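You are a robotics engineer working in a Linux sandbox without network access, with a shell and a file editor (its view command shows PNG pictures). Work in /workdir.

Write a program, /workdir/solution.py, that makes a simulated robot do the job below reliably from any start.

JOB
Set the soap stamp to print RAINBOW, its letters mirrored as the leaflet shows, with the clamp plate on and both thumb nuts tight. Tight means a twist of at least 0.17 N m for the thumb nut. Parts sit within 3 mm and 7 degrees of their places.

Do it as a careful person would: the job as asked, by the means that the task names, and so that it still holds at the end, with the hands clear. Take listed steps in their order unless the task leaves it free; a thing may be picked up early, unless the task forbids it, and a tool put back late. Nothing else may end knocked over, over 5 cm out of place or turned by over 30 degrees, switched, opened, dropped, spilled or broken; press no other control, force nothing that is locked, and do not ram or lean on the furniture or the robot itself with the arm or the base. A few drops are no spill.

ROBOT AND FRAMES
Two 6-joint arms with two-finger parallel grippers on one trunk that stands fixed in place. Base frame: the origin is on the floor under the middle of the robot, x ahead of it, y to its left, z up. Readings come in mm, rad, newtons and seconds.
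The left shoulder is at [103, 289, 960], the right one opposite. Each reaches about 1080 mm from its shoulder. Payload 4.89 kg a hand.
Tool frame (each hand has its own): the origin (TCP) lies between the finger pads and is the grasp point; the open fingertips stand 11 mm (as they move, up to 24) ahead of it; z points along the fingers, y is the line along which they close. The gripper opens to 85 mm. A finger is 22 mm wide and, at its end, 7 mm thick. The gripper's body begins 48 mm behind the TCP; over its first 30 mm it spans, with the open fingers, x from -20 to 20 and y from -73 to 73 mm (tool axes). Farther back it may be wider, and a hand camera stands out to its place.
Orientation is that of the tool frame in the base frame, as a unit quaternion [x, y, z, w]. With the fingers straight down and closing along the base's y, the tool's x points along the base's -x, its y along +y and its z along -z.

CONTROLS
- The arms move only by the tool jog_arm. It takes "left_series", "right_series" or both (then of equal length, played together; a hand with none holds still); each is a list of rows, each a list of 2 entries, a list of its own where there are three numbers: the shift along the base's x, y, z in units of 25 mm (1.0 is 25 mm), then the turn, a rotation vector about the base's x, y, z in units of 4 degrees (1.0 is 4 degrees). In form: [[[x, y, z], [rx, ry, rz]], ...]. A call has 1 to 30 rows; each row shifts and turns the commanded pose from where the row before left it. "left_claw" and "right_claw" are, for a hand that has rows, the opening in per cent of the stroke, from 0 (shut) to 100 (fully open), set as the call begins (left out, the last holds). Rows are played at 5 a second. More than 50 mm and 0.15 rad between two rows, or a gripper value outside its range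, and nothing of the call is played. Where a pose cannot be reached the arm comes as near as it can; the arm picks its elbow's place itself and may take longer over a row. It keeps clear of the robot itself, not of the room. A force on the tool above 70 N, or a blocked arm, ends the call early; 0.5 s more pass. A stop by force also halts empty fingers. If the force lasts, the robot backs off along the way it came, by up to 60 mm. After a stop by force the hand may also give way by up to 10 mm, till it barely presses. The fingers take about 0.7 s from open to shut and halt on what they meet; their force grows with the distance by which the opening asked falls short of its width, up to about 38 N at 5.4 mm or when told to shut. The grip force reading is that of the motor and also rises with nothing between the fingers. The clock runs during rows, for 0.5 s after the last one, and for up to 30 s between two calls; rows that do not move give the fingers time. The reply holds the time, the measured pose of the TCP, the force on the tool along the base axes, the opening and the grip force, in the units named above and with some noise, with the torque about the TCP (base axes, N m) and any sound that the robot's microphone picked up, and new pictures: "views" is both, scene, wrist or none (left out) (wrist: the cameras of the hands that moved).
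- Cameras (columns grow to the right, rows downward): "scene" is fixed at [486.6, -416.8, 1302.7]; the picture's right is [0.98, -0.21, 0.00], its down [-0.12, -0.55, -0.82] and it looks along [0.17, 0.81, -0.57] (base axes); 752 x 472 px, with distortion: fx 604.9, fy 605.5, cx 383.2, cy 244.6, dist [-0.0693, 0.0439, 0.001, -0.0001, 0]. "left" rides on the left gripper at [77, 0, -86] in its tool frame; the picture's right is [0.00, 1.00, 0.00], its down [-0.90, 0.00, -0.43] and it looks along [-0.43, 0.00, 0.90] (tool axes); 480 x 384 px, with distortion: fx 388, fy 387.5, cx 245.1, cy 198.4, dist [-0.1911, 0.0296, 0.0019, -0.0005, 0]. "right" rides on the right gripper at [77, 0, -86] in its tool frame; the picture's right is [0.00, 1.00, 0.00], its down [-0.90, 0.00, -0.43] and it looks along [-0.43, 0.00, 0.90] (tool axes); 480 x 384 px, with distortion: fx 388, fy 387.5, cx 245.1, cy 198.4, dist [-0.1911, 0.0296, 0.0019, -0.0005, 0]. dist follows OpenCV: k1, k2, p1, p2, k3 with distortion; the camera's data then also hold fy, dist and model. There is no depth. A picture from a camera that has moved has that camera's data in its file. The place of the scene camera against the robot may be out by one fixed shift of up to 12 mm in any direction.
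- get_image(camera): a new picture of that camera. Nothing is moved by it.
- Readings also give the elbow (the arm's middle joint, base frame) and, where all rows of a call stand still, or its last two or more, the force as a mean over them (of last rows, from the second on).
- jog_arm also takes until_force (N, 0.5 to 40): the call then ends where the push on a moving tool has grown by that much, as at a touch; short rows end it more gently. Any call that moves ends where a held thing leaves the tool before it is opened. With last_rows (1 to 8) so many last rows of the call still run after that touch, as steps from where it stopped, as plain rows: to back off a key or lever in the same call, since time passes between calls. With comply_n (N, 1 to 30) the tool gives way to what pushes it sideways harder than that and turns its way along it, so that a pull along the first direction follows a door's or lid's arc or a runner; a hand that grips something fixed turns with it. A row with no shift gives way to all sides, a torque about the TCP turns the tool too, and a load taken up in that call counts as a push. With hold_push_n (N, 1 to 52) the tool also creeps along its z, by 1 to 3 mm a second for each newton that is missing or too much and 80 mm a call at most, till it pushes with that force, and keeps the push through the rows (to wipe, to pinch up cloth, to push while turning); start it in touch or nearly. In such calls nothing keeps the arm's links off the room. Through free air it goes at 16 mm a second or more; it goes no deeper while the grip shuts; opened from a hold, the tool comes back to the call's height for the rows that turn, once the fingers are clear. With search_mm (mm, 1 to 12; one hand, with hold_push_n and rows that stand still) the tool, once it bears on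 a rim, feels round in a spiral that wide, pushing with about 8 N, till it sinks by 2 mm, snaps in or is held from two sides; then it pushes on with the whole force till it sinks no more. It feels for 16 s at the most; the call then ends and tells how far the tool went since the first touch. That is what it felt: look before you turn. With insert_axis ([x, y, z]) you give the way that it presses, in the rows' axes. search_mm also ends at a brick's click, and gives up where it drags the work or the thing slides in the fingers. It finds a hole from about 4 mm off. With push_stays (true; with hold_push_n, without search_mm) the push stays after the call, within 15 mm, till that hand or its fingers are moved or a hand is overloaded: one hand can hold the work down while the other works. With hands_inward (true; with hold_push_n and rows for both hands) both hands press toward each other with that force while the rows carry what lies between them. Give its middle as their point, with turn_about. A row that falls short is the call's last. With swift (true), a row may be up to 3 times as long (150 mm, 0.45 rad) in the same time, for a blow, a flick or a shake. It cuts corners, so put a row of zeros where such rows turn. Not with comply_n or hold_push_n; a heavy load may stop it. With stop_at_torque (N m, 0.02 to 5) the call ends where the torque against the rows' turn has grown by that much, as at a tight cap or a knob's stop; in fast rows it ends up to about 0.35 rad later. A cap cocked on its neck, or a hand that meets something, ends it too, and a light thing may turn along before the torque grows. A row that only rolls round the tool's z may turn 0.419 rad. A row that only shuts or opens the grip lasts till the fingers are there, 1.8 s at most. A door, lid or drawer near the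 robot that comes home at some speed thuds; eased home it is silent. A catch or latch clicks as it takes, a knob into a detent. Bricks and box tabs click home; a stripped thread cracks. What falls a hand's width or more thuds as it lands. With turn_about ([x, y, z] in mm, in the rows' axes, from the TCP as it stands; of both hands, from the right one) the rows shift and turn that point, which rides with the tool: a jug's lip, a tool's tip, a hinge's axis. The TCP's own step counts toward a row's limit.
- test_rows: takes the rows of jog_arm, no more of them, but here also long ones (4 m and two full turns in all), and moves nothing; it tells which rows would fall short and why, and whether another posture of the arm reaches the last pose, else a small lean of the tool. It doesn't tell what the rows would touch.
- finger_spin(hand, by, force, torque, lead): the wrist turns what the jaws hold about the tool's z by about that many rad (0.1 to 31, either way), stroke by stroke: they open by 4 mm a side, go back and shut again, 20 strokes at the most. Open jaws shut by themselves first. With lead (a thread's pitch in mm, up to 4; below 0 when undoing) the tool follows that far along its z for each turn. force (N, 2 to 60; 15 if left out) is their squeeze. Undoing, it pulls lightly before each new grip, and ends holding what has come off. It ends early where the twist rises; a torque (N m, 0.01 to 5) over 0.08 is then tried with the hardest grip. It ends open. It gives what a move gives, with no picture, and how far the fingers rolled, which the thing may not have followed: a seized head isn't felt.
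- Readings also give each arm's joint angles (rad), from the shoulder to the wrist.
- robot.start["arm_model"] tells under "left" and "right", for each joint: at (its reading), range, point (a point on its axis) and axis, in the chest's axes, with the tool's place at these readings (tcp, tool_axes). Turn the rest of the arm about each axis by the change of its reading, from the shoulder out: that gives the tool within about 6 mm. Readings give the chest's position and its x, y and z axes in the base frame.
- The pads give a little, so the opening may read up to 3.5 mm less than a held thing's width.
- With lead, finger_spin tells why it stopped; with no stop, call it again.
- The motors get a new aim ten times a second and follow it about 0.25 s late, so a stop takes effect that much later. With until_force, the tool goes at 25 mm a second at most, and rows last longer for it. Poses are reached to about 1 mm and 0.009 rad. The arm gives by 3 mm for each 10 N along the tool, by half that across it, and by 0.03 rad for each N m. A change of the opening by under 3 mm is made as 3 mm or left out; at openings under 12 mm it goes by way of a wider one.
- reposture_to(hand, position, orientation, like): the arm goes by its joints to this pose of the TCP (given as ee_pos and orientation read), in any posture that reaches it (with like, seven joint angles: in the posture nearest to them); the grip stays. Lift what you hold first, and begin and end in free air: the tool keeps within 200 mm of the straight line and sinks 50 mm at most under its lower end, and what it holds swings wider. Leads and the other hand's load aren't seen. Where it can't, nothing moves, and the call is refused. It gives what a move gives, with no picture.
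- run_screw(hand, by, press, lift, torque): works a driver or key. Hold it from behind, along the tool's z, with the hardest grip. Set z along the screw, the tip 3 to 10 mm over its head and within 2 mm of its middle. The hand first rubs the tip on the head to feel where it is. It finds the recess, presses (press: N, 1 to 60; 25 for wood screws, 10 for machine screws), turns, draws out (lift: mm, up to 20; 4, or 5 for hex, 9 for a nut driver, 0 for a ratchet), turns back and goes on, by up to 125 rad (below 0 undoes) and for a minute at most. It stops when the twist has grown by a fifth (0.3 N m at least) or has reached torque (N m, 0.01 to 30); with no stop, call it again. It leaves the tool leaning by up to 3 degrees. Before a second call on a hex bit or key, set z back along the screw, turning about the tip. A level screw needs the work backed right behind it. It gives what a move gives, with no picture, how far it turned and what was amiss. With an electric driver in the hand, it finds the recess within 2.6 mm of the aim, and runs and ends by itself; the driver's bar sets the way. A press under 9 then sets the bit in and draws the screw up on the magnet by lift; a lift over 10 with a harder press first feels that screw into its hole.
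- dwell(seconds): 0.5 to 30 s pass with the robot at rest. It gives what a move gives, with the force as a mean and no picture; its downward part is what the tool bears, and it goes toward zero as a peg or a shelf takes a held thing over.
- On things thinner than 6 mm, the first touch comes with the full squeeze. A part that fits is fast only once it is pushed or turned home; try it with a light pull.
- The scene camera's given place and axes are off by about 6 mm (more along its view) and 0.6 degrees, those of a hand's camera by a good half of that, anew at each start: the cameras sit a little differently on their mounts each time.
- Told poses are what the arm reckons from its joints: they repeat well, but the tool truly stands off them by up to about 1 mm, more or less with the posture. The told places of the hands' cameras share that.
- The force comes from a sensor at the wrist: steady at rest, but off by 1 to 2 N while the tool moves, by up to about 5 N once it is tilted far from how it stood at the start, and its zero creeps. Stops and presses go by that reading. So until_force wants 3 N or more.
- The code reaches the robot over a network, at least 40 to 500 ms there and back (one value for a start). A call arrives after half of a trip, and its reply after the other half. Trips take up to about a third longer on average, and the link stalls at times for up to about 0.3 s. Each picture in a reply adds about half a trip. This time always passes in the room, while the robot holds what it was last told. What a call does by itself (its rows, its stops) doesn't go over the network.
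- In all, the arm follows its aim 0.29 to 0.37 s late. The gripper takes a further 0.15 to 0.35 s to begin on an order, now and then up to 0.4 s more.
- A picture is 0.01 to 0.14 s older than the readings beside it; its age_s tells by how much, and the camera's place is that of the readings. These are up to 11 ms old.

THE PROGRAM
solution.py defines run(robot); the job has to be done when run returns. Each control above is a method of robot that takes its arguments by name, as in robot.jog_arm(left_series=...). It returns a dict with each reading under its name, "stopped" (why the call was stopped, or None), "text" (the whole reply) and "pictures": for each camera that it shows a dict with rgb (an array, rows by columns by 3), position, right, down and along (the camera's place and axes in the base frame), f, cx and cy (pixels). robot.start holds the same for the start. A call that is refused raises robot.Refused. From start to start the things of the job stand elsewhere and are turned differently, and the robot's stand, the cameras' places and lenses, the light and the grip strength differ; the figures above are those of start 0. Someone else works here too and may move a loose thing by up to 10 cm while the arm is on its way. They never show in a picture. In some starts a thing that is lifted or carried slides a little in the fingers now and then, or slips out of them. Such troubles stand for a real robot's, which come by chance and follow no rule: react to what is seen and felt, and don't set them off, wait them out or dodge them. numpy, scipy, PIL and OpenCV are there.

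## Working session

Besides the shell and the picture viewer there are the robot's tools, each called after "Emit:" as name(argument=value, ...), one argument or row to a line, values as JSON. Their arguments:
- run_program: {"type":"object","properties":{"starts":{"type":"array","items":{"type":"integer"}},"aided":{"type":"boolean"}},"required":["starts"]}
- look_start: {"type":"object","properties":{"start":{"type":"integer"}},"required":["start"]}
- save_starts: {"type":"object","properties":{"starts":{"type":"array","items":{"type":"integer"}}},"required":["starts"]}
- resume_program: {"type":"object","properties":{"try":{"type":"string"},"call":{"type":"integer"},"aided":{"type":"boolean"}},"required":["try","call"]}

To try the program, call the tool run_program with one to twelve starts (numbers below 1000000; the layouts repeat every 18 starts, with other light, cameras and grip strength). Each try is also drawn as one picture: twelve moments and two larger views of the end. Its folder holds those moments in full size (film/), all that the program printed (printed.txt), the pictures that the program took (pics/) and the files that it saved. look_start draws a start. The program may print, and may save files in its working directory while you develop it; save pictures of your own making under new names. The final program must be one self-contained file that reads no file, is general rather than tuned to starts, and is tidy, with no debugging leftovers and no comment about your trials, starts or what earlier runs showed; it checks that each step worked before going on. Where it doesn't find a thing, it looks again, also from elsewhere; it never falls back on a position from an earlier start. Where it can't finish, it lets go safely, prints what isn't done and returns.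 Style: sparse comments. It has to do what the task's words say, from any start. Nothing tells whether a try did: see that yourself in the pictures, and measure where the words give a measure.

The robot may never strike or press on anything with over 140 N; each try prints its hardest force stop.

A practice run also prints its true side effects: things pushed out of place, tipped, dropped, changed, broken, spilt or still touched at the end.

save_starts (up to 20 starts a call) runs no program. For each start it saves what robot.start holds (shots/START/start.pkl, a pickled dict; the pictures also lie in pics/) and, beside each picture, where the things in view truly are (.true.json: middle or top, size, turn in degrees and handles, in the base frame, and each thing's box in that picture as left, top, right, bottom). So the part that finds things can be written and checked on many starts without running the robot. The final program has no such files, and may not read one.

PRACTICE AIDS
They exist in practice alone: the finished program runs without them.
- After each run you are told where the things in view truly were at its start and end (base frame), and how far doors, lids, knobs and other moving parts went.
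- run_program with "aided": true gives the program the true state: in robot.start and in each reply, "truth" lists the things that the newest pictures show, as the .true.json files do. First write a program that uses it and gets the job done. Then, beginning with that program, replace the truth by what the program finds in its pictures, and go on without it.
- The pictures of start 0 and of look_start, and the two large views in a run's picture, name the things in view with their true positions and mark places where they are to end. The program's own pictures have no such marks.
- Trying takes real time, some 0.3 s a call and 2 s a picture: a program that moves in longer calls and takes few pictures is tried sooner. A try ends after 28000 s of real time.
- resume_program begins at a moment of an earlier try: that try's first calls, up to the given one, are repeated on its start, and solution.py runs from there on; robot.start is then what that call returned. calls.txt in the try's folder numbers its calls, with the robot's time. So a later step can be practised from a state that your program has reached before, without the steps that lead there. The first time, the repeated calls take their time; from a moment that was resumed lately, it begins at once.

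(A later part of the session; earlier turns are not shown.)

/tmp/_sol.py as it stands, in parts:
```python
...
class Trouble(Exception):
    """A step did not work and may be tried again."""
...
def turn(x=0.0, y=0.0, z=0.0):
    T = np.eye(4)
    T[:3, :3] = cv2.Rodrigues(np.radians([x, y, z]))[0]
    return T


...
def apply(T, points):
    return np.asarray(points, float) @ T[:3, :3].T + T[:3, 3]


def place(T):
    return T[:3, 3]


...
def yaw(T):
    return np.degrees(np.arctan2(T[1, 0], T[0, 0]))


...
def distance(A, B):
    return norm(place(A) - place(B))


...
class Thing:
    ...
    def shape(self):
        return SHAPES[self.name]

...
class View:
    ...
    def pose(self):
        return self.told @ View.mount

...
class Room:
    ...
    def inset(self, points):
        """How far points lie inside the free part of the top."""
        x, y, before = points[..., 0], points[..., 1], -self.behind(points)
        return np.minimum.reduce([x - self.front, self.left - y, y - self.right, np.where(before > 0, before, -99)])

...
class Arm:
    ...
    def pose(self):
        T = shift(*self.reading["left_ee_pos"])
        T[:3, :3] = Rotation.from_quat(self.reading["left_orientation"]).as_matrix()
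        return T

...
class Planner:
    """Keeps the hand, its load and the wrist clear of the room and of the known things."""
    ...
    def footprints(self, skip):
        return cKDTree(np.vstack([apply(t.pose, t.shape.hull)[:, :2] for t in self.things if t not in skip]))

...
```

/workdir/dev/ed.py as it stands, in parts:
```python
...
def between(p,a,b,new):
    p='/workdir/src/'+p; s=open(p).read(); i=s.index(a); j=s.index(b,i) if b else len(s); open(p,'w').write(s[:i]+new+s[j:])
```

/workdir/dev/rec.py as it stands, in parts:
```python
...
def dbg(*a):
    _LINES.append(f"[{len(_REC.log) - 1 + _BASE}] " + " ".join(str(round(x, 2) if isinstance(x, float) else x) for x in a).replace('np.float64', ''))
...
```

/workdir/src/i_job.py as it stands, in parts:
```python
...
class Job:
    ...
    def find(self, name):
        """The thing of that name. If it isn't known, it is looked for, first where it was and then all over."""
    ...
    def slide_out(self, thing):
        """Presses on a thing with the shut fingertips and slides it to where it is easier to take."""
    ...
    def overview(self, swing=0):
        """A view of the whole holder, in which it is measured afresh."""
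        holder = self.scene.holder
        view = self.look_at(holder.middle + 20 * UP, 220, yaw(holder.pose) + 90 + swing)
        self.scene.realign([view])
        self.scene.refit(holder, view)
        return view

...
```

```bash
cd /workdir && cat build.sh && cat dev/rec.py && cat dev/stress2.py && cat dev/ed.py && cat dev/ev.sh && awk 'length>120 && !/#DBG/ {print FILENAME": "FNR": "length}' src/*.py
```

```text
#!/bin/bash
# usage: build.sh [extra files]; "final" = no recorder
cd /workdir
if [ "$1" = final ]; then cat src/*.py | grep -v '#DBG' > solution.py; else cat src/*.py "$@" dev/rec.py > solution.py; fi
python3 -m py_compile solution.py && wc -l solution.py


class _Rec:
    def __init__(s, robot):
        s._r = robot; s.log = []; s.start = robot.start; s.Refused = robot.Refused; s._add('start', {}, robot.start)
    def _add(s, name, kw, r):
        d = {k: v for k, v in r.items() if k != 'pictures'}
        d['pictures'] = {c: {k: (cv2.imencode('.png', np.asarray(v))[1] if k == 'rgb' else v) for k, v in p.items()} for c, p in (r.get('pictures') or {}).items() if c == 'left'}
        d['call'] = (name, kw); d['mount'] = View.mount.copy(); d['note'] = list(_NOTES); _NOTES.clear(); s.log.append(d)
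    def __getattr__(s, name):
        f = getattr(s._r, name)
        def g(**kw):
            r = f(**kw); s._add(name, kw, r); return r
        return g
_NOTES, _LINES, _STATES = [], [], {}
_BASE = 0
def dbg(*a):
    _LINES.append(f"[{len(_REC.log) - 1 + _BASE}] " + " ".join(str(round(x, 2) if isinstance(x, float) else x) for x in a).replace('np.float64', ''))
def _pack(job):
    sc = job.scene
    everything = sc.things + [t for t in (sc.holder, job.held) if t is not None and t not in sc.things]
    ix = lambda t: None if t is None else everything.index(t)
    return dict(things=[{k: (v if k != 'seen_in' else None) for k, v in t.__dict__.items() if k != 'dbg'} for t in everything], n=len(sc.things),
                mounted=[ix(t) for t in sc.mounted], holder=ix(sc.holder), last_seen=sc.last_seen, homes=sc.homes, held=ix(job.held), grip=job.grip,
                grasp=job.grasp and job.grasp.__dict__, room=dict(sc.room.__dict__), sightings=list(sc.sightings), mount=View.mount.copy(),
                arm={k: v for k, v in job.arm.__dict__.items() if k not in ('robot', 'reading')},
                job={k: v for k, v in job.__dict__.items() if k not in ('robot', 'arm', 'scene', 'room', 'planner', 'held', 'grip', 'grasp')})
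def _unpack(d, robot):
    def make(c, f):
        o = c.__new__(c); o.__dict__.update(f); return o
    T = [make(Thing, f) for f in d['things']]; at = lambda i: None if i is None else T[i]
    for _ in range(2000): next(NUMBERS)
    room = make(Room, d['room']); View.mount = d['mount']
    sc = make(Scene, dict(room=room, things=T[:d['n']], mounted=[T[i] for i in d['mounted']], holder=at(d['holder']), last_seen=d.get('last_seen',{}), homes=d.get('homes',{}), glimpses=[], sightings=d['sightings']))
    arm = make(Arm, dict(d['arm'], robot=robot, reading=robot.start if robot else None))
    return make(Job, dict(d["job"], arm=arm, scene=sc, room=room, planner=Planner(arm, room, sc.things), held=at(d['held']), grip=d['grip'], grasp=d['grasp'] and make(Grasp, d['grasp'])))
def checkpoint(job):
    import copy
    _STATES[len(_REC.log) - 1 + _BASE] = copy.deepcopy(_pack(job)); dbg('CHECKPOINT', len(job.scene.mounted), 't', job.arm.reading.get('time_s'))
_run = run
def run(robot):
    import pickle
    np.set_printoptions(precision=2, suppress=True, linewidth=200)
    global _REC, _BASE
    _REC = r = _Rec(robot)
    try:
        if '_RESUME' in globals():
            _BASE = _RESUME[1]
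            job = _unpack(pickle.load(open(f'/workdir/runs/{_RESUME[0]}/states.pkl', 'rb'))[_BASE], r)
            if '_experiment' in globals(): _experiment(job)
            else: job.assemble()
        else: _run(r)
    finally:
        pickle.dump(r.log, open('log.pkl', 'wb')); pickle.dump(_STATES, open('states.pkl', 'wb')); open('dbg.txt', 'w').write("\n".join(_LINES) + "\n")


# dev only: shifts what the program believes, as if someone had moved the thing
_set_next = Job.set_next
_MOVED, _R2 = set(), None
def _displace(job, things):
    t = things[0]
    fp = job.planner.footprints(things + job.scene.mounted)
    for _ in range(500):
        a, d = _R2.uniform(0, 360), _R2.uniform(25, 100)
        M = shift(*place(t.pose)) @ shift(*d * turn(z=a)[:3, 0]) @ turn(z=_R2.choice([0, _R2.uniform(-25, 25)])) @ shift(*-place(t.pose))
        if job.planner.vacant(t, M @ t.pose, fp, 8) and (t.name != "holder" or job.planner.workable(M @ t.pose)):
            dbg("DROP belief moved", t.name, place(inv(t.pose) @ M @ t.pose), yaw(M))
            for x in things: job.scene.put(x, M @ x.pose)
            return
def _stress_next(self):
    global _R2, _STEPS2
    if _R2 is None:
        _R2 = np.random.default_rng(int(abs(self.robot.start["left_ee_pos"][0]) * 1000 + self.arm.reading["time_s"] * 10) if hasattr(self, "robot") else int(self.arm.reading["time_s"] * 100))
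        _STEPS2 = {int(_R2.integers(0, 3)), int(_R2.integers(3, 7)), int(_R2.integers(7, 10))}
    n = len(self.scene.mounted)
    if n not in _MOVED:
        _MOVED.add(n)
        if n in _STEPS2: _displace(self, [self.scene.holder])
        if n == 7 and 7 not in _STEPS2: _displace(self, [t for t in self.scene.things if t.name in ("plate", "rest")][:int(_R2.integers(1, 3))])
    return _set_next(self)
Job.set_next = _stress_next
def sub(p,a,b,n=1):
    p='/workdir/src/'+p; s=open(p).read(); assert s.count(a)>=1,(p,a); open(p,'w').write(s.replace(a,b) if n==0 else s.replace(a,b,n))
def between(p,a,b,new):
    p='/workdir/src/'+p; s=open(p).read(); i=s.index(a); j=s.index(b,i) if b else len(s); open(p,'w').write(s[:i]+new+s[j:])
#!/bin/bash
# events of a run, compact
grep "TROUBLE\|stray\|take\|down\|DROP" /workdir/runs/$1/dbg.txt | sed -e 's/heading, lean//; s/array//g; s/(np.float64//g; s/\(\.[0-9]\)[0-9]*/\1/g; s/  */ /g; s/a move was stopped.*measured one/SLIP/; s/ t [0-9.]*$//; s/\[[0-9.]*, [0-9., ]*\]$//' | cut -c1-${2:-130}
src/i_job.py: 195: 124
```

```bash
cd /workdir && cat dev/mock.py && cat src/c_room.py
```

```text
# kinematic dry run of the planning on made-up layouts
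from common import *
import copy as C, io, contextlib
SOL.dbg=lambda *a:None; SOL.checkpoint=lambda j:None; SOL.fit=lambda *a,**k:None; SOL.support=lambda *a:(1,1); SOL.PLANNING_SECONDS=40
run='027_start100'; S=pickle.load(open(f'/workdir/runs/{run}/states.pkl','rb')); k0=sorted(S)[1]
class MArm(Arm):
    pose=property(lambda s:s.T); opening=property(lambda s:s.w); force=np.zeros(3)
    def follow(s,poses,opening=None,picture=False):
        s.came_from=s.T; s.T=poses[-1]; s.w=s.w if opening is None else opening
    def feel(s,stops,force,step): s.T=stops[-1]; return s.w==0
    def lower(s,depth,force=4,step=1): s.T=shift(z=-5)@s.T; return True
    def set_opening(s,o): s.w=o or s.job.next_width
    def view(s): return None
    def jog(s,rows,*a,**k): s.T=shift(*25*np.sum([r[0] for r in rows],0))@s.T; s.job.takes+=['slide']*bool(k)
    def settle(s,goal,*a): s.T=goal
    def spin(s,*a): s.T=shift(z=-5.6)@s.T; return 50
class MScene(Scene):
    def observe(s,*a): pass
    def refit(s,*a): pass
    def realign(s,*a): pass
    def shows(s,p,v,least=0.5): return least==0.5
    def recalibrate(s): pass
    def hunt(s,name,v):
        for t in s.gone:
            t.misses=0; t.stray=tilt(t.pose)>5; s.things.append(t)
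        for t in s.things: t.misses=0
        s.gone=[]
    def forget(s,t): s.things.remove(t); s.gone.append(t); s.last_seen[t.name]=t.middle
class MJob(Job):
    def take(s,t,g): s.next_width=g.width; s.takes.append(t.name+('~' if g.rough else '')); Job.take(s,t,g)
    def measure_grip(s,v): pass
    def sink(s,seat,*a): s.arm.T=s.over(seat,seat[2,3])
    def close_up(s,gap): pass
def layout(seed,wild):
    R=np.random.default_rng(seed); job=unpack(C.deepcopy(S[k0]),None); job.__class__=MJob; job.arm.__class__=MArm; job.scene.__class__=MScene; job.scene.gone=[]
    job.takes=[]; job.plan_until=0; job.arm.job=job; room=job.room; room.front=R.choice([433,483,533,583,633,683]); room.left=R.choice([547,597,647,697]); room.right=room.left-600
    room.back=room.front+R.uniform(354,404); room.slant=np.clip(R.normal(0.04,0.14),-.28,.28)
    at=lambda x,y,a,z=0: shift(room.front+x,room.left-y,room.top+z)@turn(z=a)
    things=job.scene.things; things.clear()
    def add(name,gen,margin,inset=22):
        for i in range(3000):
            t=Thing(name,gen()); H=apply(t.pose,t.shape.hull)
            if room.holds(H,inset).all() and -room.behind(H).max()>15 and (not things or job.planner.footprints([]).query(H[:,:2])[0].min()>margin): things.append(t); return t
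        raise ValueError
    add('P',lambda:at(60,201,-87),0); add('E',lambda:at(53,389,-88),0)
    anywhere=lambda z=0:at(R.uniform(30,350),R.uniform(30,570),R.uniform(-180,0),z)
    if wild!=1: job.scene.holder=add('holder',lambda:at(R.uniform(118,158),R.uniform(378,460),R.uniform(-102,-78)),15)
    p=add('plate',(lambda:anywhere(14)) if wild==2 else lambda:at(R.uniform(210,272),R.uniform(398,492),R.uniform(-102,-70),14),20); things.append(Thing('rest',shift(z=-14)@p.pose))
    if wild==1: job.scene.holder=add('holder',anywhere,15)
    for n in list(ROW)+['nut','nut']: add(n,lambda:at(R.uniform(12,345),R.uniform(38,580),R.uniform(0,360)*(n!='nut')),16,0).seen_from=300
    job.arm.T=job.arm.came_from=job.planner.viewpoint(job.sweep()[-1][0],310,40); job.arm.w=85; job.arm.reading=dict(time_s=0,stopped=None)
    return job
def rel(job,t): return (round(t.pose[0,3]-job.room.front),round(job.room.left-t.pose[1,3]),round(yaw(t.pose)))
if __name__=='__main__':
    limit=int(sys.argv[1]); t00=time.time()
    for seed in eval(sys.argv[2]):
        if time.time()-t00>limit: break
        try: job=layout(seed,seed%3)
        except ValueError: continue
        H0=job.scene.holder.pose; info=(job.room.front,job.room.left,'H',rel(job,job.scene.holder),'P',rel(job,job.scene.candidate('plate'))); out=io.StringIO(); t0=time.time(); r='ok'
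        with contextlib.redirect_stdout(out):
            try: job.assemble()
            except GiveUp as e: r=f'FAIL {len(job.scene.mounted)} {e}'
        tr=sorted(set(l.replace('; trying again','') for l in out.getvalue().splitlines() if 'trying' in l))
        print(seed,r,str(info).replace('np.int64',''),'takes',len(job.takes),[x for x in job.takes if x=='slide' or '~' in x],'moved',round(distance(H0,job.scene.holder.pose)),round(time.time()-t0),'s',tr,flush=True)


# The room

def table_tone(view):
    """The warmth of the table top: the coolest colour that fills a good part of the picture."""
    values = cv2.GaussianBlur(warmth(view.rgb), (0, 0), 1.5)[view.free_mask() > 0]
    levels = np.arange(-1, 1, 0.01)
    share = np.array([np.mean(abs(values - level) < 0.04) for level in levels])
    first = levels[np.argmax(share > min(0.05, share.max() / 2))]
    return float(np.median(values[abs(values - first - 0.04) < 0.08]))


class Room:
    """The table's top and edges. The wall stands at its left edge and the leaflet leans back at its far side."""

    top = TABLE_HEIGHT

    def glance(self, view):
        """Takes the table's near left corner from one view, and for the rest assumes a small table."""
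        self.tone = table_tone(view)
        self.measure([view])
        self.back, self.slant, self.right = self.front + 340, 0, self.left - 600

    def measure(self, views):
        cells = grid(shift(750, 300, self.top), 540, 600, 3)
        seen, cool = np.zeros((2,) + cells.shape[:2], np.float32)
        for view in views:
            rgb, valid = view.flatten(cells)
            seen += valid
            cool += valid & (cv2.blur(warmth(rgb), (3, 3)) < self.tone + 0.14)
        mask = cv2.morphologyEx((cool > 0.4 * seen).astype(np.uint8), cv2.MORPH_OPEN, np.ones((7, 7), np.uint8))
        _, labels, stats, _ = cv2.connectedComponentsWithStats(mask)
        if len(stats) < 2 or stats[1:, cv2.CC_STAT_AREA].max() < 1000:
            raise Trouble("the table is not in sight")
        table = labels == 1 + np.argmax(stats[1:, cv2.CC_STAT_AREA])
        x, y = cells[:, 0, 0], cells[0, :, 1]
        columns = np.flatnonzero(table.sum(0) > 10)
        self.right, self.left = y[columns[0]], y[columns[-1]]
        self.front = np.median(x[table.argmax(0)[columns]])
        far = x[::-1][table[::-1].argmax(0)[columns]]
        across = y[columns] - self.left + 300
        lines = product(np.arange(-0.45, 0.46, 0.015), np.arange(far.min(), far.max() + 1, 2))
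        self.slant, self.back = max(lines, key=lambda line: np.sum(abs(far - np.polyval(line, across)) < 5))

    def behind(self, points):
        """How far points lie beyond the leaflet's foot."""
        return points[..., 0] - self.back - self.slant * (points[..., 1] - self.left + 300)

    def inset(self, points):
        """How far points lie inside the free part of the top."""
        x, y, before = points[..., 0], points[..., 1], -self.behind(points)
        return np.minimum.reduce([x - self.front, self.left - y, y - self.right, np.where(before > 0, before, -99)])

    def holds(self, points, margin=0.0):
        return self.inset(points) > margin

    def gap(self, points):
        y, height = points[:, 1], points[:, 2] - self.top
        beside = np.minimum(np.maximum(y - self.right + 8, height - 23), np.maximum(y - self.right + 75, height - 130))
        leaflet = 0.8 * (0.7 * height - self.behind(points)) - 6
        return min(height.min(), (self.left - y).min(), leaflet.min(), beside.min())
```

```bash
cd /workdir && python3 - <<'EOF'
import sys; sys.path.insert(0,'dev')
from ed import *
between('i_job.py','        riders = self.scene.mounted if thing.name == "holder" else [','        height = apply(thing.pose, thing.shape.hull)[:, 2].max() - self.room.top',
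'''        rests = [t for t in self.scene.things if t.name == "rest" and distance(t.pose, thing.pose) < 30]
        riders = {"holder": self.scene.mounted, "plate": rests}.get(thing.name, [])
''')
EOF
cat > dev/force.py <<'EOF'


# dev only: forces the slides and the clearing of a site
_set_next = Job.set_next
_DONE = set()
_ways, _sites, _workable = Planner.ways_out, Planner.sites, Planner.workable
def _any_ways(self, thing, riders):
    fp, hull = self.footprints([thing] + riders), apply(thing.pose, thing.shape.hull)
    out = []
    for length, angle in product((20, 32, 44), range(0, 360, 15)):
        way = length * turn(z=angle)[:3, 0]
        s = min(min(fp.query((hull + t * way)[:, :2])[0].min(), self.room.inset(hull + t * way).min() / 2, 12) for t in np.linspace(0.2, 1, 5))
        if s > 4: out.append((s + length / 4 + 5 * abs(way @ thing.pose[:3, 1]) / length, way))
    return [w for _, w in sorted(out, key=lambda o: -o[0])[:8]]
def _forced(self):
    n = len(self.scene.mounted)
    name = {0: "holder", 7: "plate"}.get(n)
    if name and name not in _DONE:
        _DONE.add(name)
        thing = self.find(name)
        if name == "holder": self.overview()
        Planner.ways_out = _any_ways
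        dbg("DROP forced slide", name, place(thing.pose), yaw(thing.pose))
        try: self.slide_out(thing)
        finally: Planner.ways_out = _ways
        thing.misses = 1
        raise Trouble("forced slide")
    if n == 0 and "site" not in _DONE:
        _DONE.add("site")
        H = self.find("holder").pose
        Planner.workable = lambda s, pose, margin=0: distance(pose, H) > 60 and _workable(s, pose, margin)
        Planner.sites = lambda s, h, skip: ((p, t) for p, t in _sites(s, h, skip) if t or "cleared" in _DONE) 
        lift = Job.lift_out
        def _lift(s, *a):
            _DONE.add("cleared"); return lift(s, *a)
        Job.lift_out = _lift
    return _set_next(self)
Job.set_next = _forced
EOF
./build.sh dev/force.py
```

```text
2112 solution.py
```

Emit:
run_program(
  starts=[20,22,27],
)

```text
start 20: the program ran to its end; ended at 2028 s after 697 calls; force stops 0; side effects: none; picture: runs/030_start20/film.png
truly, at the start (base frame, mm): stamp holder middle [719.0, 216.0, 758.0], turned -88.0 degrees; w letter block middle [764.0, 359.0, 758.0], turned 16.0 degrees; o letter block middle [765.0, 484.0, 758.0], turned -3.0 degrees; b letter block middle [681.0, 71.0, 758.0], turned 24.0 degrees; n letter block middle [640.0, 299.0, 758.0], turned -104.0 degrees; i letter block middle [912.0, 109.0, 758.0], turned 89.0 degrees; a letter block middle [717.0, 376.0, 758.0], turned 30.0 degrees; r letter block middle [638.0, 350.0, 758.0], turned -60.0 degrees; clamp plate middle [813.0, 197.0, 758.0], turned -86.0 degrees; thumb nut middle [923.0, 152.0, 747.0], turned 114.0 degrees; thumb nut middle [643.0, 151.0, 747.0], turned -96.0 degrees; p letter block middle [643.0, 396.0, 758.0], turned -87.0 degrees; lid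 middle [867.0, -100.0, 845.0], turned -20.0 degrees; e letter block middle [636.0, 208.0, 758.0], turned -88.0 degrees; purple dye bottle middle [867.0, -100.0, 805.0], turned -20.0 degrees; lid middle [918.0, -62.0, 845.0], turned -40.0 degrees
truly, at the end (base frame, mm): stamp holder middle [713.0, 266.0, 758.0], turned -86.0 degrees; w letter block middle [710.0, 309.0, 770.0], turned -86.0 degrees; o letter block middle [711.0, 290.0, 770.0], turned -86.0 degrees; b letter block middle [712.0, 275.0, 770.0], turned -86.0 degrees; n letter block middle [713.0, 261.0, 770.0], turned -86.0 degrees; i letter block middle [714.0, 248.0, 770.0], turned -85.0 degrees; a letter block middle [715.0, 235.0, 770.0], turned -85.0 degrees; r letter block middle [716.0, 220.0, 770.0], turned -85.0 degrees; clamp plate middle [713.0, 265.0, 764.0], turned -86.0 degrees; thumb nut middle [707.0, 353.0, 775.0], turned -34.0 degrees; thumb nut middle [719.0, 178.0, 775.0], turned -138.0 degrees; e letter block middle [636.0, 208.0, 758.0], turned -88.0 degrees; plate rest middle [811.0, 197.0, 747.0], turned -86.0 degrees; p letter block middle [643.0, 396.0, 758.0], turned -87.0 degrees; leaflet middle [1084.0, 249.0, 873.0], turned -83.0 degrees; lid middle [918.0, -62.0, 845.0], turned -40.0 degrees
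forced slide; trying again
a part slipped out of the fingers; trying again
forced slide; trying again
the fingers missed the plate; trying again
a part slipped out of the fingers; trying again
the plate did not go in; trying again
the plate did not go in; trying again
the plate did not go in; trying again
the plate did not go in; trying again
the holder is not where it was; trying again
the fingers missed the plate; trying again
the holder is not where it was; trying again
a part slipped out of the fingers; trying again
the holder is not where it was; trying again
the holder is not where it was; trying again
the holder is not where it was; trying again
the holder is not where it was; trying again
the holder is not where it was; trying again
the holder is not where it was; trying again
the holder is not where it was; trying again
the holder is not where it was; trying again
the holder is not where it was; trying again
the holder is not where it was; trying again
the holder is not where it was; trying again
Traceback (most recent call last):
  File "solution.py", line 2015, in run
    job.assemble()
    ~~~~~~~~~~~~^^
  File "solution.py", line 1945, in assemble
    self.attempt(self.inspect)
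    ~~~~~~~~~~~~^^^^^^^^^^^^^^
  File "solution.py", line 1938, in attempt
    raise GiveUp("one step kept going wrong")
<run_path>.GiveUp: one step kept going wrong
one step kept going wrong; not done: tidying up and the last look

start 22: the program ran to its end; ended at 1203 s after 353 calls; force stops 0; side effects: none; picture: runs/030_start22/film.png
truly, at the start (base frame, mm): stamp holder middle [722.0, 144.0, 758.0], turned -81.0 degrees; w letter block middle [829.0, 284.0, 758.0], turned 144.0 degrees; o letter block middle [621.0, 289.0, 758.0], turned 174.0 degrees; b letter block middle [709.0, -3.0, 758.0], turned 32.0 degrees; n letter block middle [854.0, 207.0, 758.0], turned 159.0 degrees; i letter block middle [742.0, 362.0, 758.0], turned -171.0 degrees; a letter block middle [837.0, 381.0, 758.0], turned 15.0 degrees; r letter block middle [661.0, 299.0, 758.0], turned -110.0 degrees; clamp plate middle [831.0, 55.0, 758.0], turned -95.0 degrees; thumb nut middle [633.0, 225.0, 747.0], turned -76.0 degrees; thumb nut middle [629.0, 431.0, 747.0], turned -48.0 degrees; e letter block middle [636.0, 158.0, 758.0], turned -88.0 degrees; p letter block middle [643.0, 346.0, 758.0], turned -87.0 degrees; lid middle [867.0, -150.0, 845.0], turned -20.0 degrees; plate rest middle [831.0, 55.0, 747.0], turned -95.0 degrees; purple dye bottle middle [867.0, -150.0, 805.0], turned -20.0 degrees
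truly, at the end (base frame, mm): stamp holder middle [712.0, 197.0, 758.0], turned -89.0 degrees; w letter block middle [711.0, 241.0, 770.0], turned -88.0 degrees; o letter block middle [712.0, 222.0, 770.0], turned -88.0 degrees; b letter block middle [712.0, 207.0, 770.0], turned -88.0 degrees; n letter block middle [713.0, 193.0, 770.0], turned 92.0 degrees; i letter block middle [713.0, 180.0, 770.0], turned 92.0 degrees; a letter block middle [714.0, 167.0, 770.0], turned -88.0 degrees; r letter block middle [713.0, 152.0, 770.0], turned -88.0 degrees; clamp plate middle [712.0, 197.0, 764.0], turned -88.0 degrees; thumb nut middle [710.0, 285.0, 775.0], turned -15.0 degrees; thumb nut middle [714.0, 109.0, 775.0], turned 170.0 degrees; e letter block middle [636.0, 158.0, 758.0], turned -88.0 degrees; p letter block middle [643.0, 346.0, 758.0], turned -87.0 degrees; plate rest middle [832.0, 56.0, 747.0], turned -94.0 degrees; leaflet middle [1049.0, 288.0, 873.0], turned -106.0 degrees; lid middle [918.0, -112.0, 845.0], turned -40.0 degrees
forced slide; trying again
a part slipped out of the fingers; trying again
forced slide; trying again
the fingers missed the plate; trying again
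the stamp is set to RAINBOW

start 27: the program ran to its end; ended at 1010 s after 357 calls; force stops 0; side effects: none; picture: runs/030_start27/film.png
truly, at the start (base frame, mm): stamp holder middle [825.0, 125.0, 758.0], turned -90.0 degrees; w letter block middle [711.0, 448.0, 758.0], turned 20.0 degrees; o letter block middle [881.0, 240.0, 758.0], turned -9.0 degrees; b letter block middle [736.0, 27.0, 758.0], turned 86.0 degrees; n letter block middle [842.0, 322.0, 758.0], turned 166.0 degrees; i letter block middle [723.0, 120.0, 758.0], turned -107.0 degrees; a letter block middle [694.0, 357.0, 758.0], turned 93.0 degrees; r letter block middle [739.0, 72.0, 758.0], turned 74.0 degrees; clamp plate middle [945.0, 93.0, 758.0], turned -88.0 degrees; thumb nut middle [897.0, 389.0, 747.0], turned -175.0 degrees; thumb nut middle [931.0, 230.0, 747.0], turned -106.0 degrees; e letter block middle [736.0, 158.0, 758.0], turned -88.0 degrees; lid middle [967.0, -150.0, 845.0], turned -20.0 degrees
truly, at the end (base frame, mm): stamp holder middle [794.0, 176.0, 758.0], turned -91.0 degrees; w letter block middle [795.0, 220.0, 770.0], turned -91.0 degrees; o letter block middle [795.0, 201.0, 770.0], turned 89.0 degrees; b letter block middle [794.0, 186.0, 770.0], turned -91.0 degrees; n letter block middle [794.0, 171.0, 770.0], turned 89.0 degrees; i letter block middle [794.0, 159.0, 770.0], turned -91.0 degrees; a letter block middle [793.0, 146.0, 770.0], turned -91.0 degrees; r letter block middle [793.0, 130.0, 770.0], turned -91.0 degrees; clamp plate middle [795.0, 176.0, 764.0], turned -91.0 degrees; thumb nut middle [792.0, 88.0, 775.0], turned 82.0 degrees; thumb nut middle [796.0, 264.0, 775.0], turned -50.0 degrees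; e letter block middle [736.0, 158.0, 758.0], turned -88.0 degrees; p letter block middle [743.0, 346.0, 758.0], turned -87.0 degrees; plate rest middle [945.0, 93.0, 747.0], turned -88.0 degrees; leaflet middle [1159.0, 225.0, 873.0], turned -101.0 degrees; lid middle [1018.0, -112.0, 845.0], turned -40.0 degrees
forced slide; trying again
forced slide; trying again
the stamp is set to RAINBOW
```

```bash
cd /workdir && grep -v "grip\|first\|shows\|slide \[" runs/030_start20/dbg.txt | sed -e 's/array//g; s/  */ /g' | cut -c1-170 | head -150
```

```text
[0] CHECKPOINT 0 t 0.0
[7] locate holder 0.73 0.86 0 [719.3 214.82 740.04] -88.0
[7] locate plate 0.83 0.76 14.0 [812.75 195.79 754.04] -85.7
[7] room {'tone': 0.02, 'right': 12.0, 'left': 594.0, 'front': 582.0, 'slant': -0.1, 'back': 984.0, 'top': 740.04} (([ 3.06, 0.66, 0.75, -0.13, 0.08, -0.06, 0.04]), (0.04
[7] [('R', 639, 349, -60), ('P', 644, 395, -87), ('A', 718, 374, 29), ('W', 764, 358, 16), ('O', 766, 482, -3), ('E', 637, 207, -88), ('N', 640, 298, -103), ('nut', 643, 
[7] CHECKPOINT 0 t 20.3
[8] refit holder 0.82 344 0.0 [-0.17 -0.12] -0.0
[8] DROP forced slide holder [719.64 215.08 740.04] -87.92
[8] slide holder [ 22. -38.11 0. ] [719.64 215.08 783.82] ((1.1546319456101628e-14), ([ 0., -0.]))
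[12] CHECKPOINT 0 t 44.9
[17] stray holder [0.71 0.67 0.75] [736.89 209.25 749.82] [ 0. -0. 1.] [0.71, 0.71, 0.71]
[18] refit holder 0.82 344 0.0 [-0.16 -0.12] -0.04
[19] refit A 0.74 102 0.89 [-0.06 -0.21] 2.75
[19] take A [718. 374.21 757.04] 31 0 heading, lean ((2.1273051840031973), ([ 0., -0.])) 29 39 t 75.4
[28] down True [0.09 0.06 0.1 ] 0 ((-2.8510074923104867e-06), ([0. , 0.22]))
[33] stray A [0.51 0.54 0.76] [711.63 423.17 757.53] [0.01 0.01 1. ] [0.6, 0.6, 0.6, 0.56, 0.6, 0.56, 0.36, 0.36]
[33] move holder [712. 264. 740.04] -85.81
[34] refit holder 0.62 286 0.0 [-0.19 -0.4 ] -0.08
[34] take holder [736.67 209.22 750.04] -86 0 heading, lean ((-85.88801033470514), ([0., 0.])) 48 60 t 123.0
[43] down True [ 0.01 -0.42 -1.47] 0 ((-85.81174406416189), ([-0.12, -0.01]))
[46] refit holder 0.82 344 0.0 [-0.23 -0.1 ] -0.03
[47] take W [764.56 358.31 757.04] 15 0 heading, lean ((14.985343399318204), ([ 0., -0.])) 18 30 t 153.3
[53] refit holder 0.69 142 0.0 [ 0.33 -0.5 ] -0.04
[55] refit holder 0.67 116 0.0 [0.11 0.65] 0.39
[57] sink (0, 0) [ 0.04 0.08 10.38] True [0.06 0.38 7.78] [0.91 0.13 0.5 ]
[61] refit holder 0.61 117 0.0 [-0.46 -0.11] 0.04
[63] sink (0, 0.6) [-0.74 0.51 10.71] True [-0.53 0.69 6.91] [ 0.77 -0.46 1.2 ]
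[67] refit holder 0.67 116 0.0 [ 0.18 -0.13] -0.0
[71] sink (0, -0.6) [ 0.26 -0.61 11.13] True [ 0.61 -0.68 0.62] [0.35 0.67 1.2 ]
[78] refit holder 0.69 259 0.0 [ 0.07 -0.07] -0.33
[78] CHECKPOINT 1 t 208.1
[79] refit holder 0.78 329 0.0 [-0.15 -0.08] -0.04
[79] move holder [712. 264. 740.17] -85.88
[80] refit holder 0.62 286 0.0 [-0.29 -0.04] -0.05
[80] take holder [712.24 264.22 750.17] -86 0 heading, lean ((-85.93033219247688), ([-0., 0.])) 48 60 t 219.0
[89] down True [ 0.56 -0.33 -1.66] 0 ((-85.8821139614702), ([0.53, 0.04]))
[92] refit holder 0.79 328 0.0 [-0.11 -0.07] -0.06
[93] take O [765.44 483.49 757.17] -3 0 heading, lean ((87.41546048383383), ([17.98, -0.81])) 16.9 29 t 250.9
[102] down True [ 0.58 -0.11 -0.17] 0 ((86.74324117360317), ([17.85, -1.02]))
[105] take O [793.18 413.02 757.17] -4 0 heading, lean ((-4.434767621893474), ([-0., -0.])) 18 30 t 277.2
[111] refit holder 0.71 166 0.0 [ 0.16 -0.17] -0.02
[113] refit holder 0.59 120 0.0 [-0.19 0.18] 0.28
[115] sink (0, 0) [ 0.07 0.16 10.18] True [0.17 0.15 5.18] [ 0.7 -0.05 0.8 ]
[119] refit holder 0.57 129 0.0 [-0.27 -0.03] -0.02
[121] sink (0, 0.6) [-0.12 0.61 10.37] True [-0.02 0.61 5.07] [0.42 0.27 0.2 ]
[125] refit holder 0.56 120 0.0 [0.13 0.17] 0.1
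[127] sink (0, -0.6) [ 0.05 -0.59 11.07] True [ 0.22 -1.01 -0.83] [0.64 0.45 1.2 ]
[132] refit holder 0.7 265 0.0 [ 0.43 -0.15] -0.27
[132] CHECKPOINT 2 t 324.9
[133] refit holder 0.78 320 0.0 [-0.22 -0.03] -0.08
[133] move holder [712. 264. 740.33] -86.06
[134] refit holder 0.65 280 0.0 [0.15 0.09] -0.05
[134] take holder [713.03 263.31 750.33] -86 0 heading, lean ((-86.11072260962644), ([-0., 0.])) 48 60 t 335.6
[143] down True [ 0.11 -0.61 -1.73] 0 ((-86.06095263442174), ([0.04, 0. ]))
[146] refit holder 0.81 321 0.0 [-0.25 -0.03] -0.06
[147] take B [681.29 70.7 757.33] 24 0 heading, lean ((23.80024743077804), ([ 0., -0.])) 18 30 t 366.4
[153] refit holder 0.7 152 0.0 [ 0.06 -0.33] -0.07
[155] refit holder 0.59 130 0.0 [0.48 0.41] 0.3
[157] sink (0, 0) [ 0.41 -0.17 10.96] True [ 0.01 -0.14 5.86] [0.81 0.14 0.6 ]
[164] refit holder 0.69 254 0.0 [ 0.03 -0.32] -0.19
[164] CHECKPOINT 3 t 400.8
[165] refit holder 0.78 316 0.0 [-0.15 -0.02] -0.05
[165] move holder [712. 264. 740.27] -86.09
[166] refit holder 0.63 286 0.0 [-0.54 0.05] -0.06
[166] take holder [713.01 263.92 750.27] -86 0 heading, lean ((-86.14413921266191), ([-0., 0.])) 48 60 t 412.0
[171] TROUBLE a part slipped out of the fingers [712.3 263.6 820.4] 0.0
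[171] CHECKPOINT 3 t 422.9
[176] recognise 0.86 [711.07 263.39 740.27] -86.06
[177] refit holder 0.77 316 0.0 [-0.28 0.02] -0.09
[178] take N [639.64 298.75 757.27] -104 0 heading, lean ((76.3804901449634), ([-0., 0.])) 18 30 t 448.7
[184] refit holder 0.67 171 0.0 [ 0.31 -0.03] -0.03
[186] refit holder 0.61 113 0.0 [ 0.04 -0.55] 0.07
[189] sink (0, 0) [ 0.32 -0.15 10.71] True [ 0.34 0.15 -0.59] [0.46 0.87 1.5 ]
[196] refit holder 0.69 231 0.0 [0.08 0.26] -0.02
[196] CHECKPOINT 4 t 484.2
[197] refit holder 0.76 309 0.0 [-0.3 0.07] -0.09
[197] move holder [712. 264. 740.18] -86.08
[198] refit holder 0.62 264 0.0 [0.02 0.06] -0.0
[198] take holder [711.47 263.98 750.18] -86 0 heading, lean ((-86.08121983505717), ([0., 0.])) 48 60 t 495.4
[207] down True [ 0.19 0.12 -1.45] 0 ((-86.0767720598485), ([0.32, 0.02]))
[210] refit holder 0.77 310 0.0 [-0.24 0.04] -0.12
[211] take I [912.18 108.04 757.18] 90 0 heading, lean ((89.57590989431468), ([ 0., -0.])) 18 30 t 527.1
[217] refit holder 0.65 177 0.0 [ 0.01 -0.17] -0.15
[219] refit holder 0.65 151 0.0 [ 0.04 -0.29] -0.01
[225] sink (0, 0) [ 0.26 -0.14 10.84] True [0.14 0.32 0.05] [0.35 0.68 1.4 ]
[231] refit holder 0.68 239 0.0 [-0.05 0.22] 0.12
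[231] CHECKPOINT 5 t 570.7
[232] refit holder 0.79 306 0.0 [-0.2 0.05] -0.07
[232] move holder [712. 264. 740.18] -85.91
[233] refit holder 0.65 265 0.0 [ 0.25 -0.21] -0.06
[233] take holder [712.48 263.94 750.18] -86 0 heading, lean ((-85.96753157263109), ([0., 0.])) 48 60 t 582.0
[242] down True [ 0.62 -0.11 -0.45] 0 ((-85.91023320452224), ([0.34, 0.02]))
[245] refit holder 0.76 306 0.0 [-0.23 0.05] -0.08
[246] take A [711.38 423.35 757.18] 26 0 heading, lean ((26.370213479159695), ([ 0., -0.])) 18 30 t 612.4
[252] refit holder 0.62 157 0.0 [-0.26 -0.04] -0.2
[254] refit holder 0.64 139 0.0 [ 0.32 -0.38] -0.01
[257] sink (0, 0) [-0.2 -0.24 10.1 ] True [-0.08 -0.05 0.8 ] [0.55 0.66 1. ]
[263] refit holder 0.67 218 0.0 [ 0.4 -0.04] 0.39
[263] CHECKPOINT 6 t 648.5
[264] refit holder 0.75 293 0.0 [-0.29 0.09] -0.09
[264] move holder [712. 264. 740.2] -85.65
[265] refit holder 0.62 258 0.0 [0.1 0.05] 0.01
[265] take holder [713.14 263.98 750.2 ] -86 0 heading, lean ((-85.64140307351695), ([0., 0.])) 48 60 t 659.7
[274] down True [-0.13 0.35 0.44] 0 ((-85.64791397431037), ([0.18, 0.01]))
[277] refit holder 0.41 299 0.0 [-0.12 1.48] -0.93
[278] take R [638.52 349.41 757.2 ] -61 0 heading, lean ((-60.644345178359146), ([-0., -0.])) 18 30 t 690.9
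[284] refit holder 0.67 147 0.0 [ 0.92 -0.21] -0.1
[286] refit holder 0.66 149 0.0 [-1.19 0.02] -0.0
[291] sink (0, 0) [-0.32 -0.15 10.79] True [-0.11 0.24 -3.09] [ 1.6 -0.12 0.1 ]
[293] refit holder 0.71 180 0.0 [0.35 0.04] -0.05
[293] CHECKPOINT 7 t 721.5
[293] DROP forced slide plate [812.75 195.79 754.22] -85.73
[293] slide plate [44. 0. 0.] [798.09 194.69 786. ] ((5.329070518200751e-15), ([ 0., -0.]))
[297] CHECKPOINT 7 t 737.3
[300] refit holder 0.43 271 0.0 [-0. 0.16] 0.01
[303] stray plate [0.7 0.87 0.82] [853.82 195.95 751.64] [-0. -0.41 0.91] [0.79, 0.79, 0.79]
[304] refit plate 0.81 269 0.0 [-0.39 -0.13] -0.18
[304] take plate [853.65 196.33 751.64] -86 24 heading, lean ((-86.39284917639839), ([-0.72, 11.95])) 40 52 t 768.8
[307] TROUBLE the fingers missed the plate [857.5 196. 770.8] 52.5
[307] CHECKPOINT 7 t 777.2
[310] refit holder 0.42 270 0.0 [0.21 0.31] -0.0
[313] stray plate [0.73 0.94 0.75] [876.87 197.12 743.76] [-0. 0.01 1. ] [0.79, 0.8, 0.8]
[314] refit plate 0.63 269 0.0 [-0.18 0.19] -0.08
[314] take plate [876.72 197.4 744.22] -87 0 heading, lean ((-86.58776019581329), ([-0., -0.])) 40 52 t 810.4
[319] TROUBLE a part slipped out of the fingers [876.4 197.3 818.9] 29.6
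[319] CHECKPOINT 7 t 820.7
[324] stray plate [0.86 0.91 0.81] [876.9 197.16 744.28] [-0. 0.01 1. ] [0.86, 0.86, 0.86]
[325] refit holder 0.42 269 0.0 [0.11 0.11] 0.11
[326] refit plate 0.63 271 0.0 [-0.5 -0. ] -0.2
[326] take plate [876.85 197.68 744.22] -86 0 heading, lean ((-86.31152182144784), ([ 0., -0.])) 40 52 t 846.5
[332] refit holder 0.45 144 0.0 [-0.97 -0.12] 0.24
[336] sink (0, 0) [ 0.09 -0.29 30.47] True [-0.05 -0.18 25.47] [ 0.45 0.46 -1.7 ]
[346] sink (0, 0.7) [ 0.31 0.19 31.16] True [ 0.32 0.89 21.66] [ 0.44 1.26 -0.2 ]
[351] sink (0, -0.7) [-0. -0.68 31.1 ] True [-0.11 -0.77 23.2 ] [ 0.14 0.39 -1.5 ]
[358] sink (0.9, 0) [ 1.27 0.22 31.14] True [ 1.25 0.45 22.24] [ 0.62 1.14 -0.5 ]
[367] sink (-0.9, 0) [-0.47 -0.05 30.59] True [-0.91 0.26 22.08] [ 0.74 1.33 -1.4 ]
[369] TROUBLE the plate did not go in [710.5 265.6 817.6] 40.0
[369] CHECKPOINT 7 t 914.6
[375] down True [ 0.18 -0.62 -0.96] 0 ((-83.8384169622736), ([-0.33, -0.04]))
[378] refit holder 0.41 269 0.0 [0.13 0.43] 0.01
[381] stray plate [0.77 0.92 0.76] [852.9 403.33 743.58] [0. 0.01 1. ] [0.81, 0.81, 0.82]
[382] refit plate 0.7 269 0.0 [-0.68 -0.06] -0.28
[382] take plate [852.49 403.81 744.22] -84 0 heading, lean ((-84.08411895696658), ([ 0., -0.])) 40 52 t 959.6
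[388] refit holder 0.45 107 0.0 [-0.84 0.78] 1.54
[397] sink (0, 0) [-0.46 -0.34 31.15] True [-0.37 -0.43 27.14] [ 0.49 0.64 -1.7 ]
[407] sink (0, 0.7) [-0.61 0.48 30.89] True [-0.7 0.51 22.49] [ 0.73 -0.6 -0.6 ]
[412] sink (0, -0.7) [ 0.05 -0.84 30.4 ] True [ 0.02 -0.54 25.3 ] [ 0.2 -0.03 -1.4 ]
[418] sink (0.9, 0) [ 1.03 0.25 31.34] True [ 1.8 -0.05 24.14] [ 0.28 -0.14 -1. ]
[428] sink (-0.9, 0) [-0.5 0.41 31.13] True [ 0.33 -0.44 23.84] [ 0.19 -0.12 1.5 ]
[430] TROUBLE the plate did not go in [711. 265.1 813.8] 40.0
```

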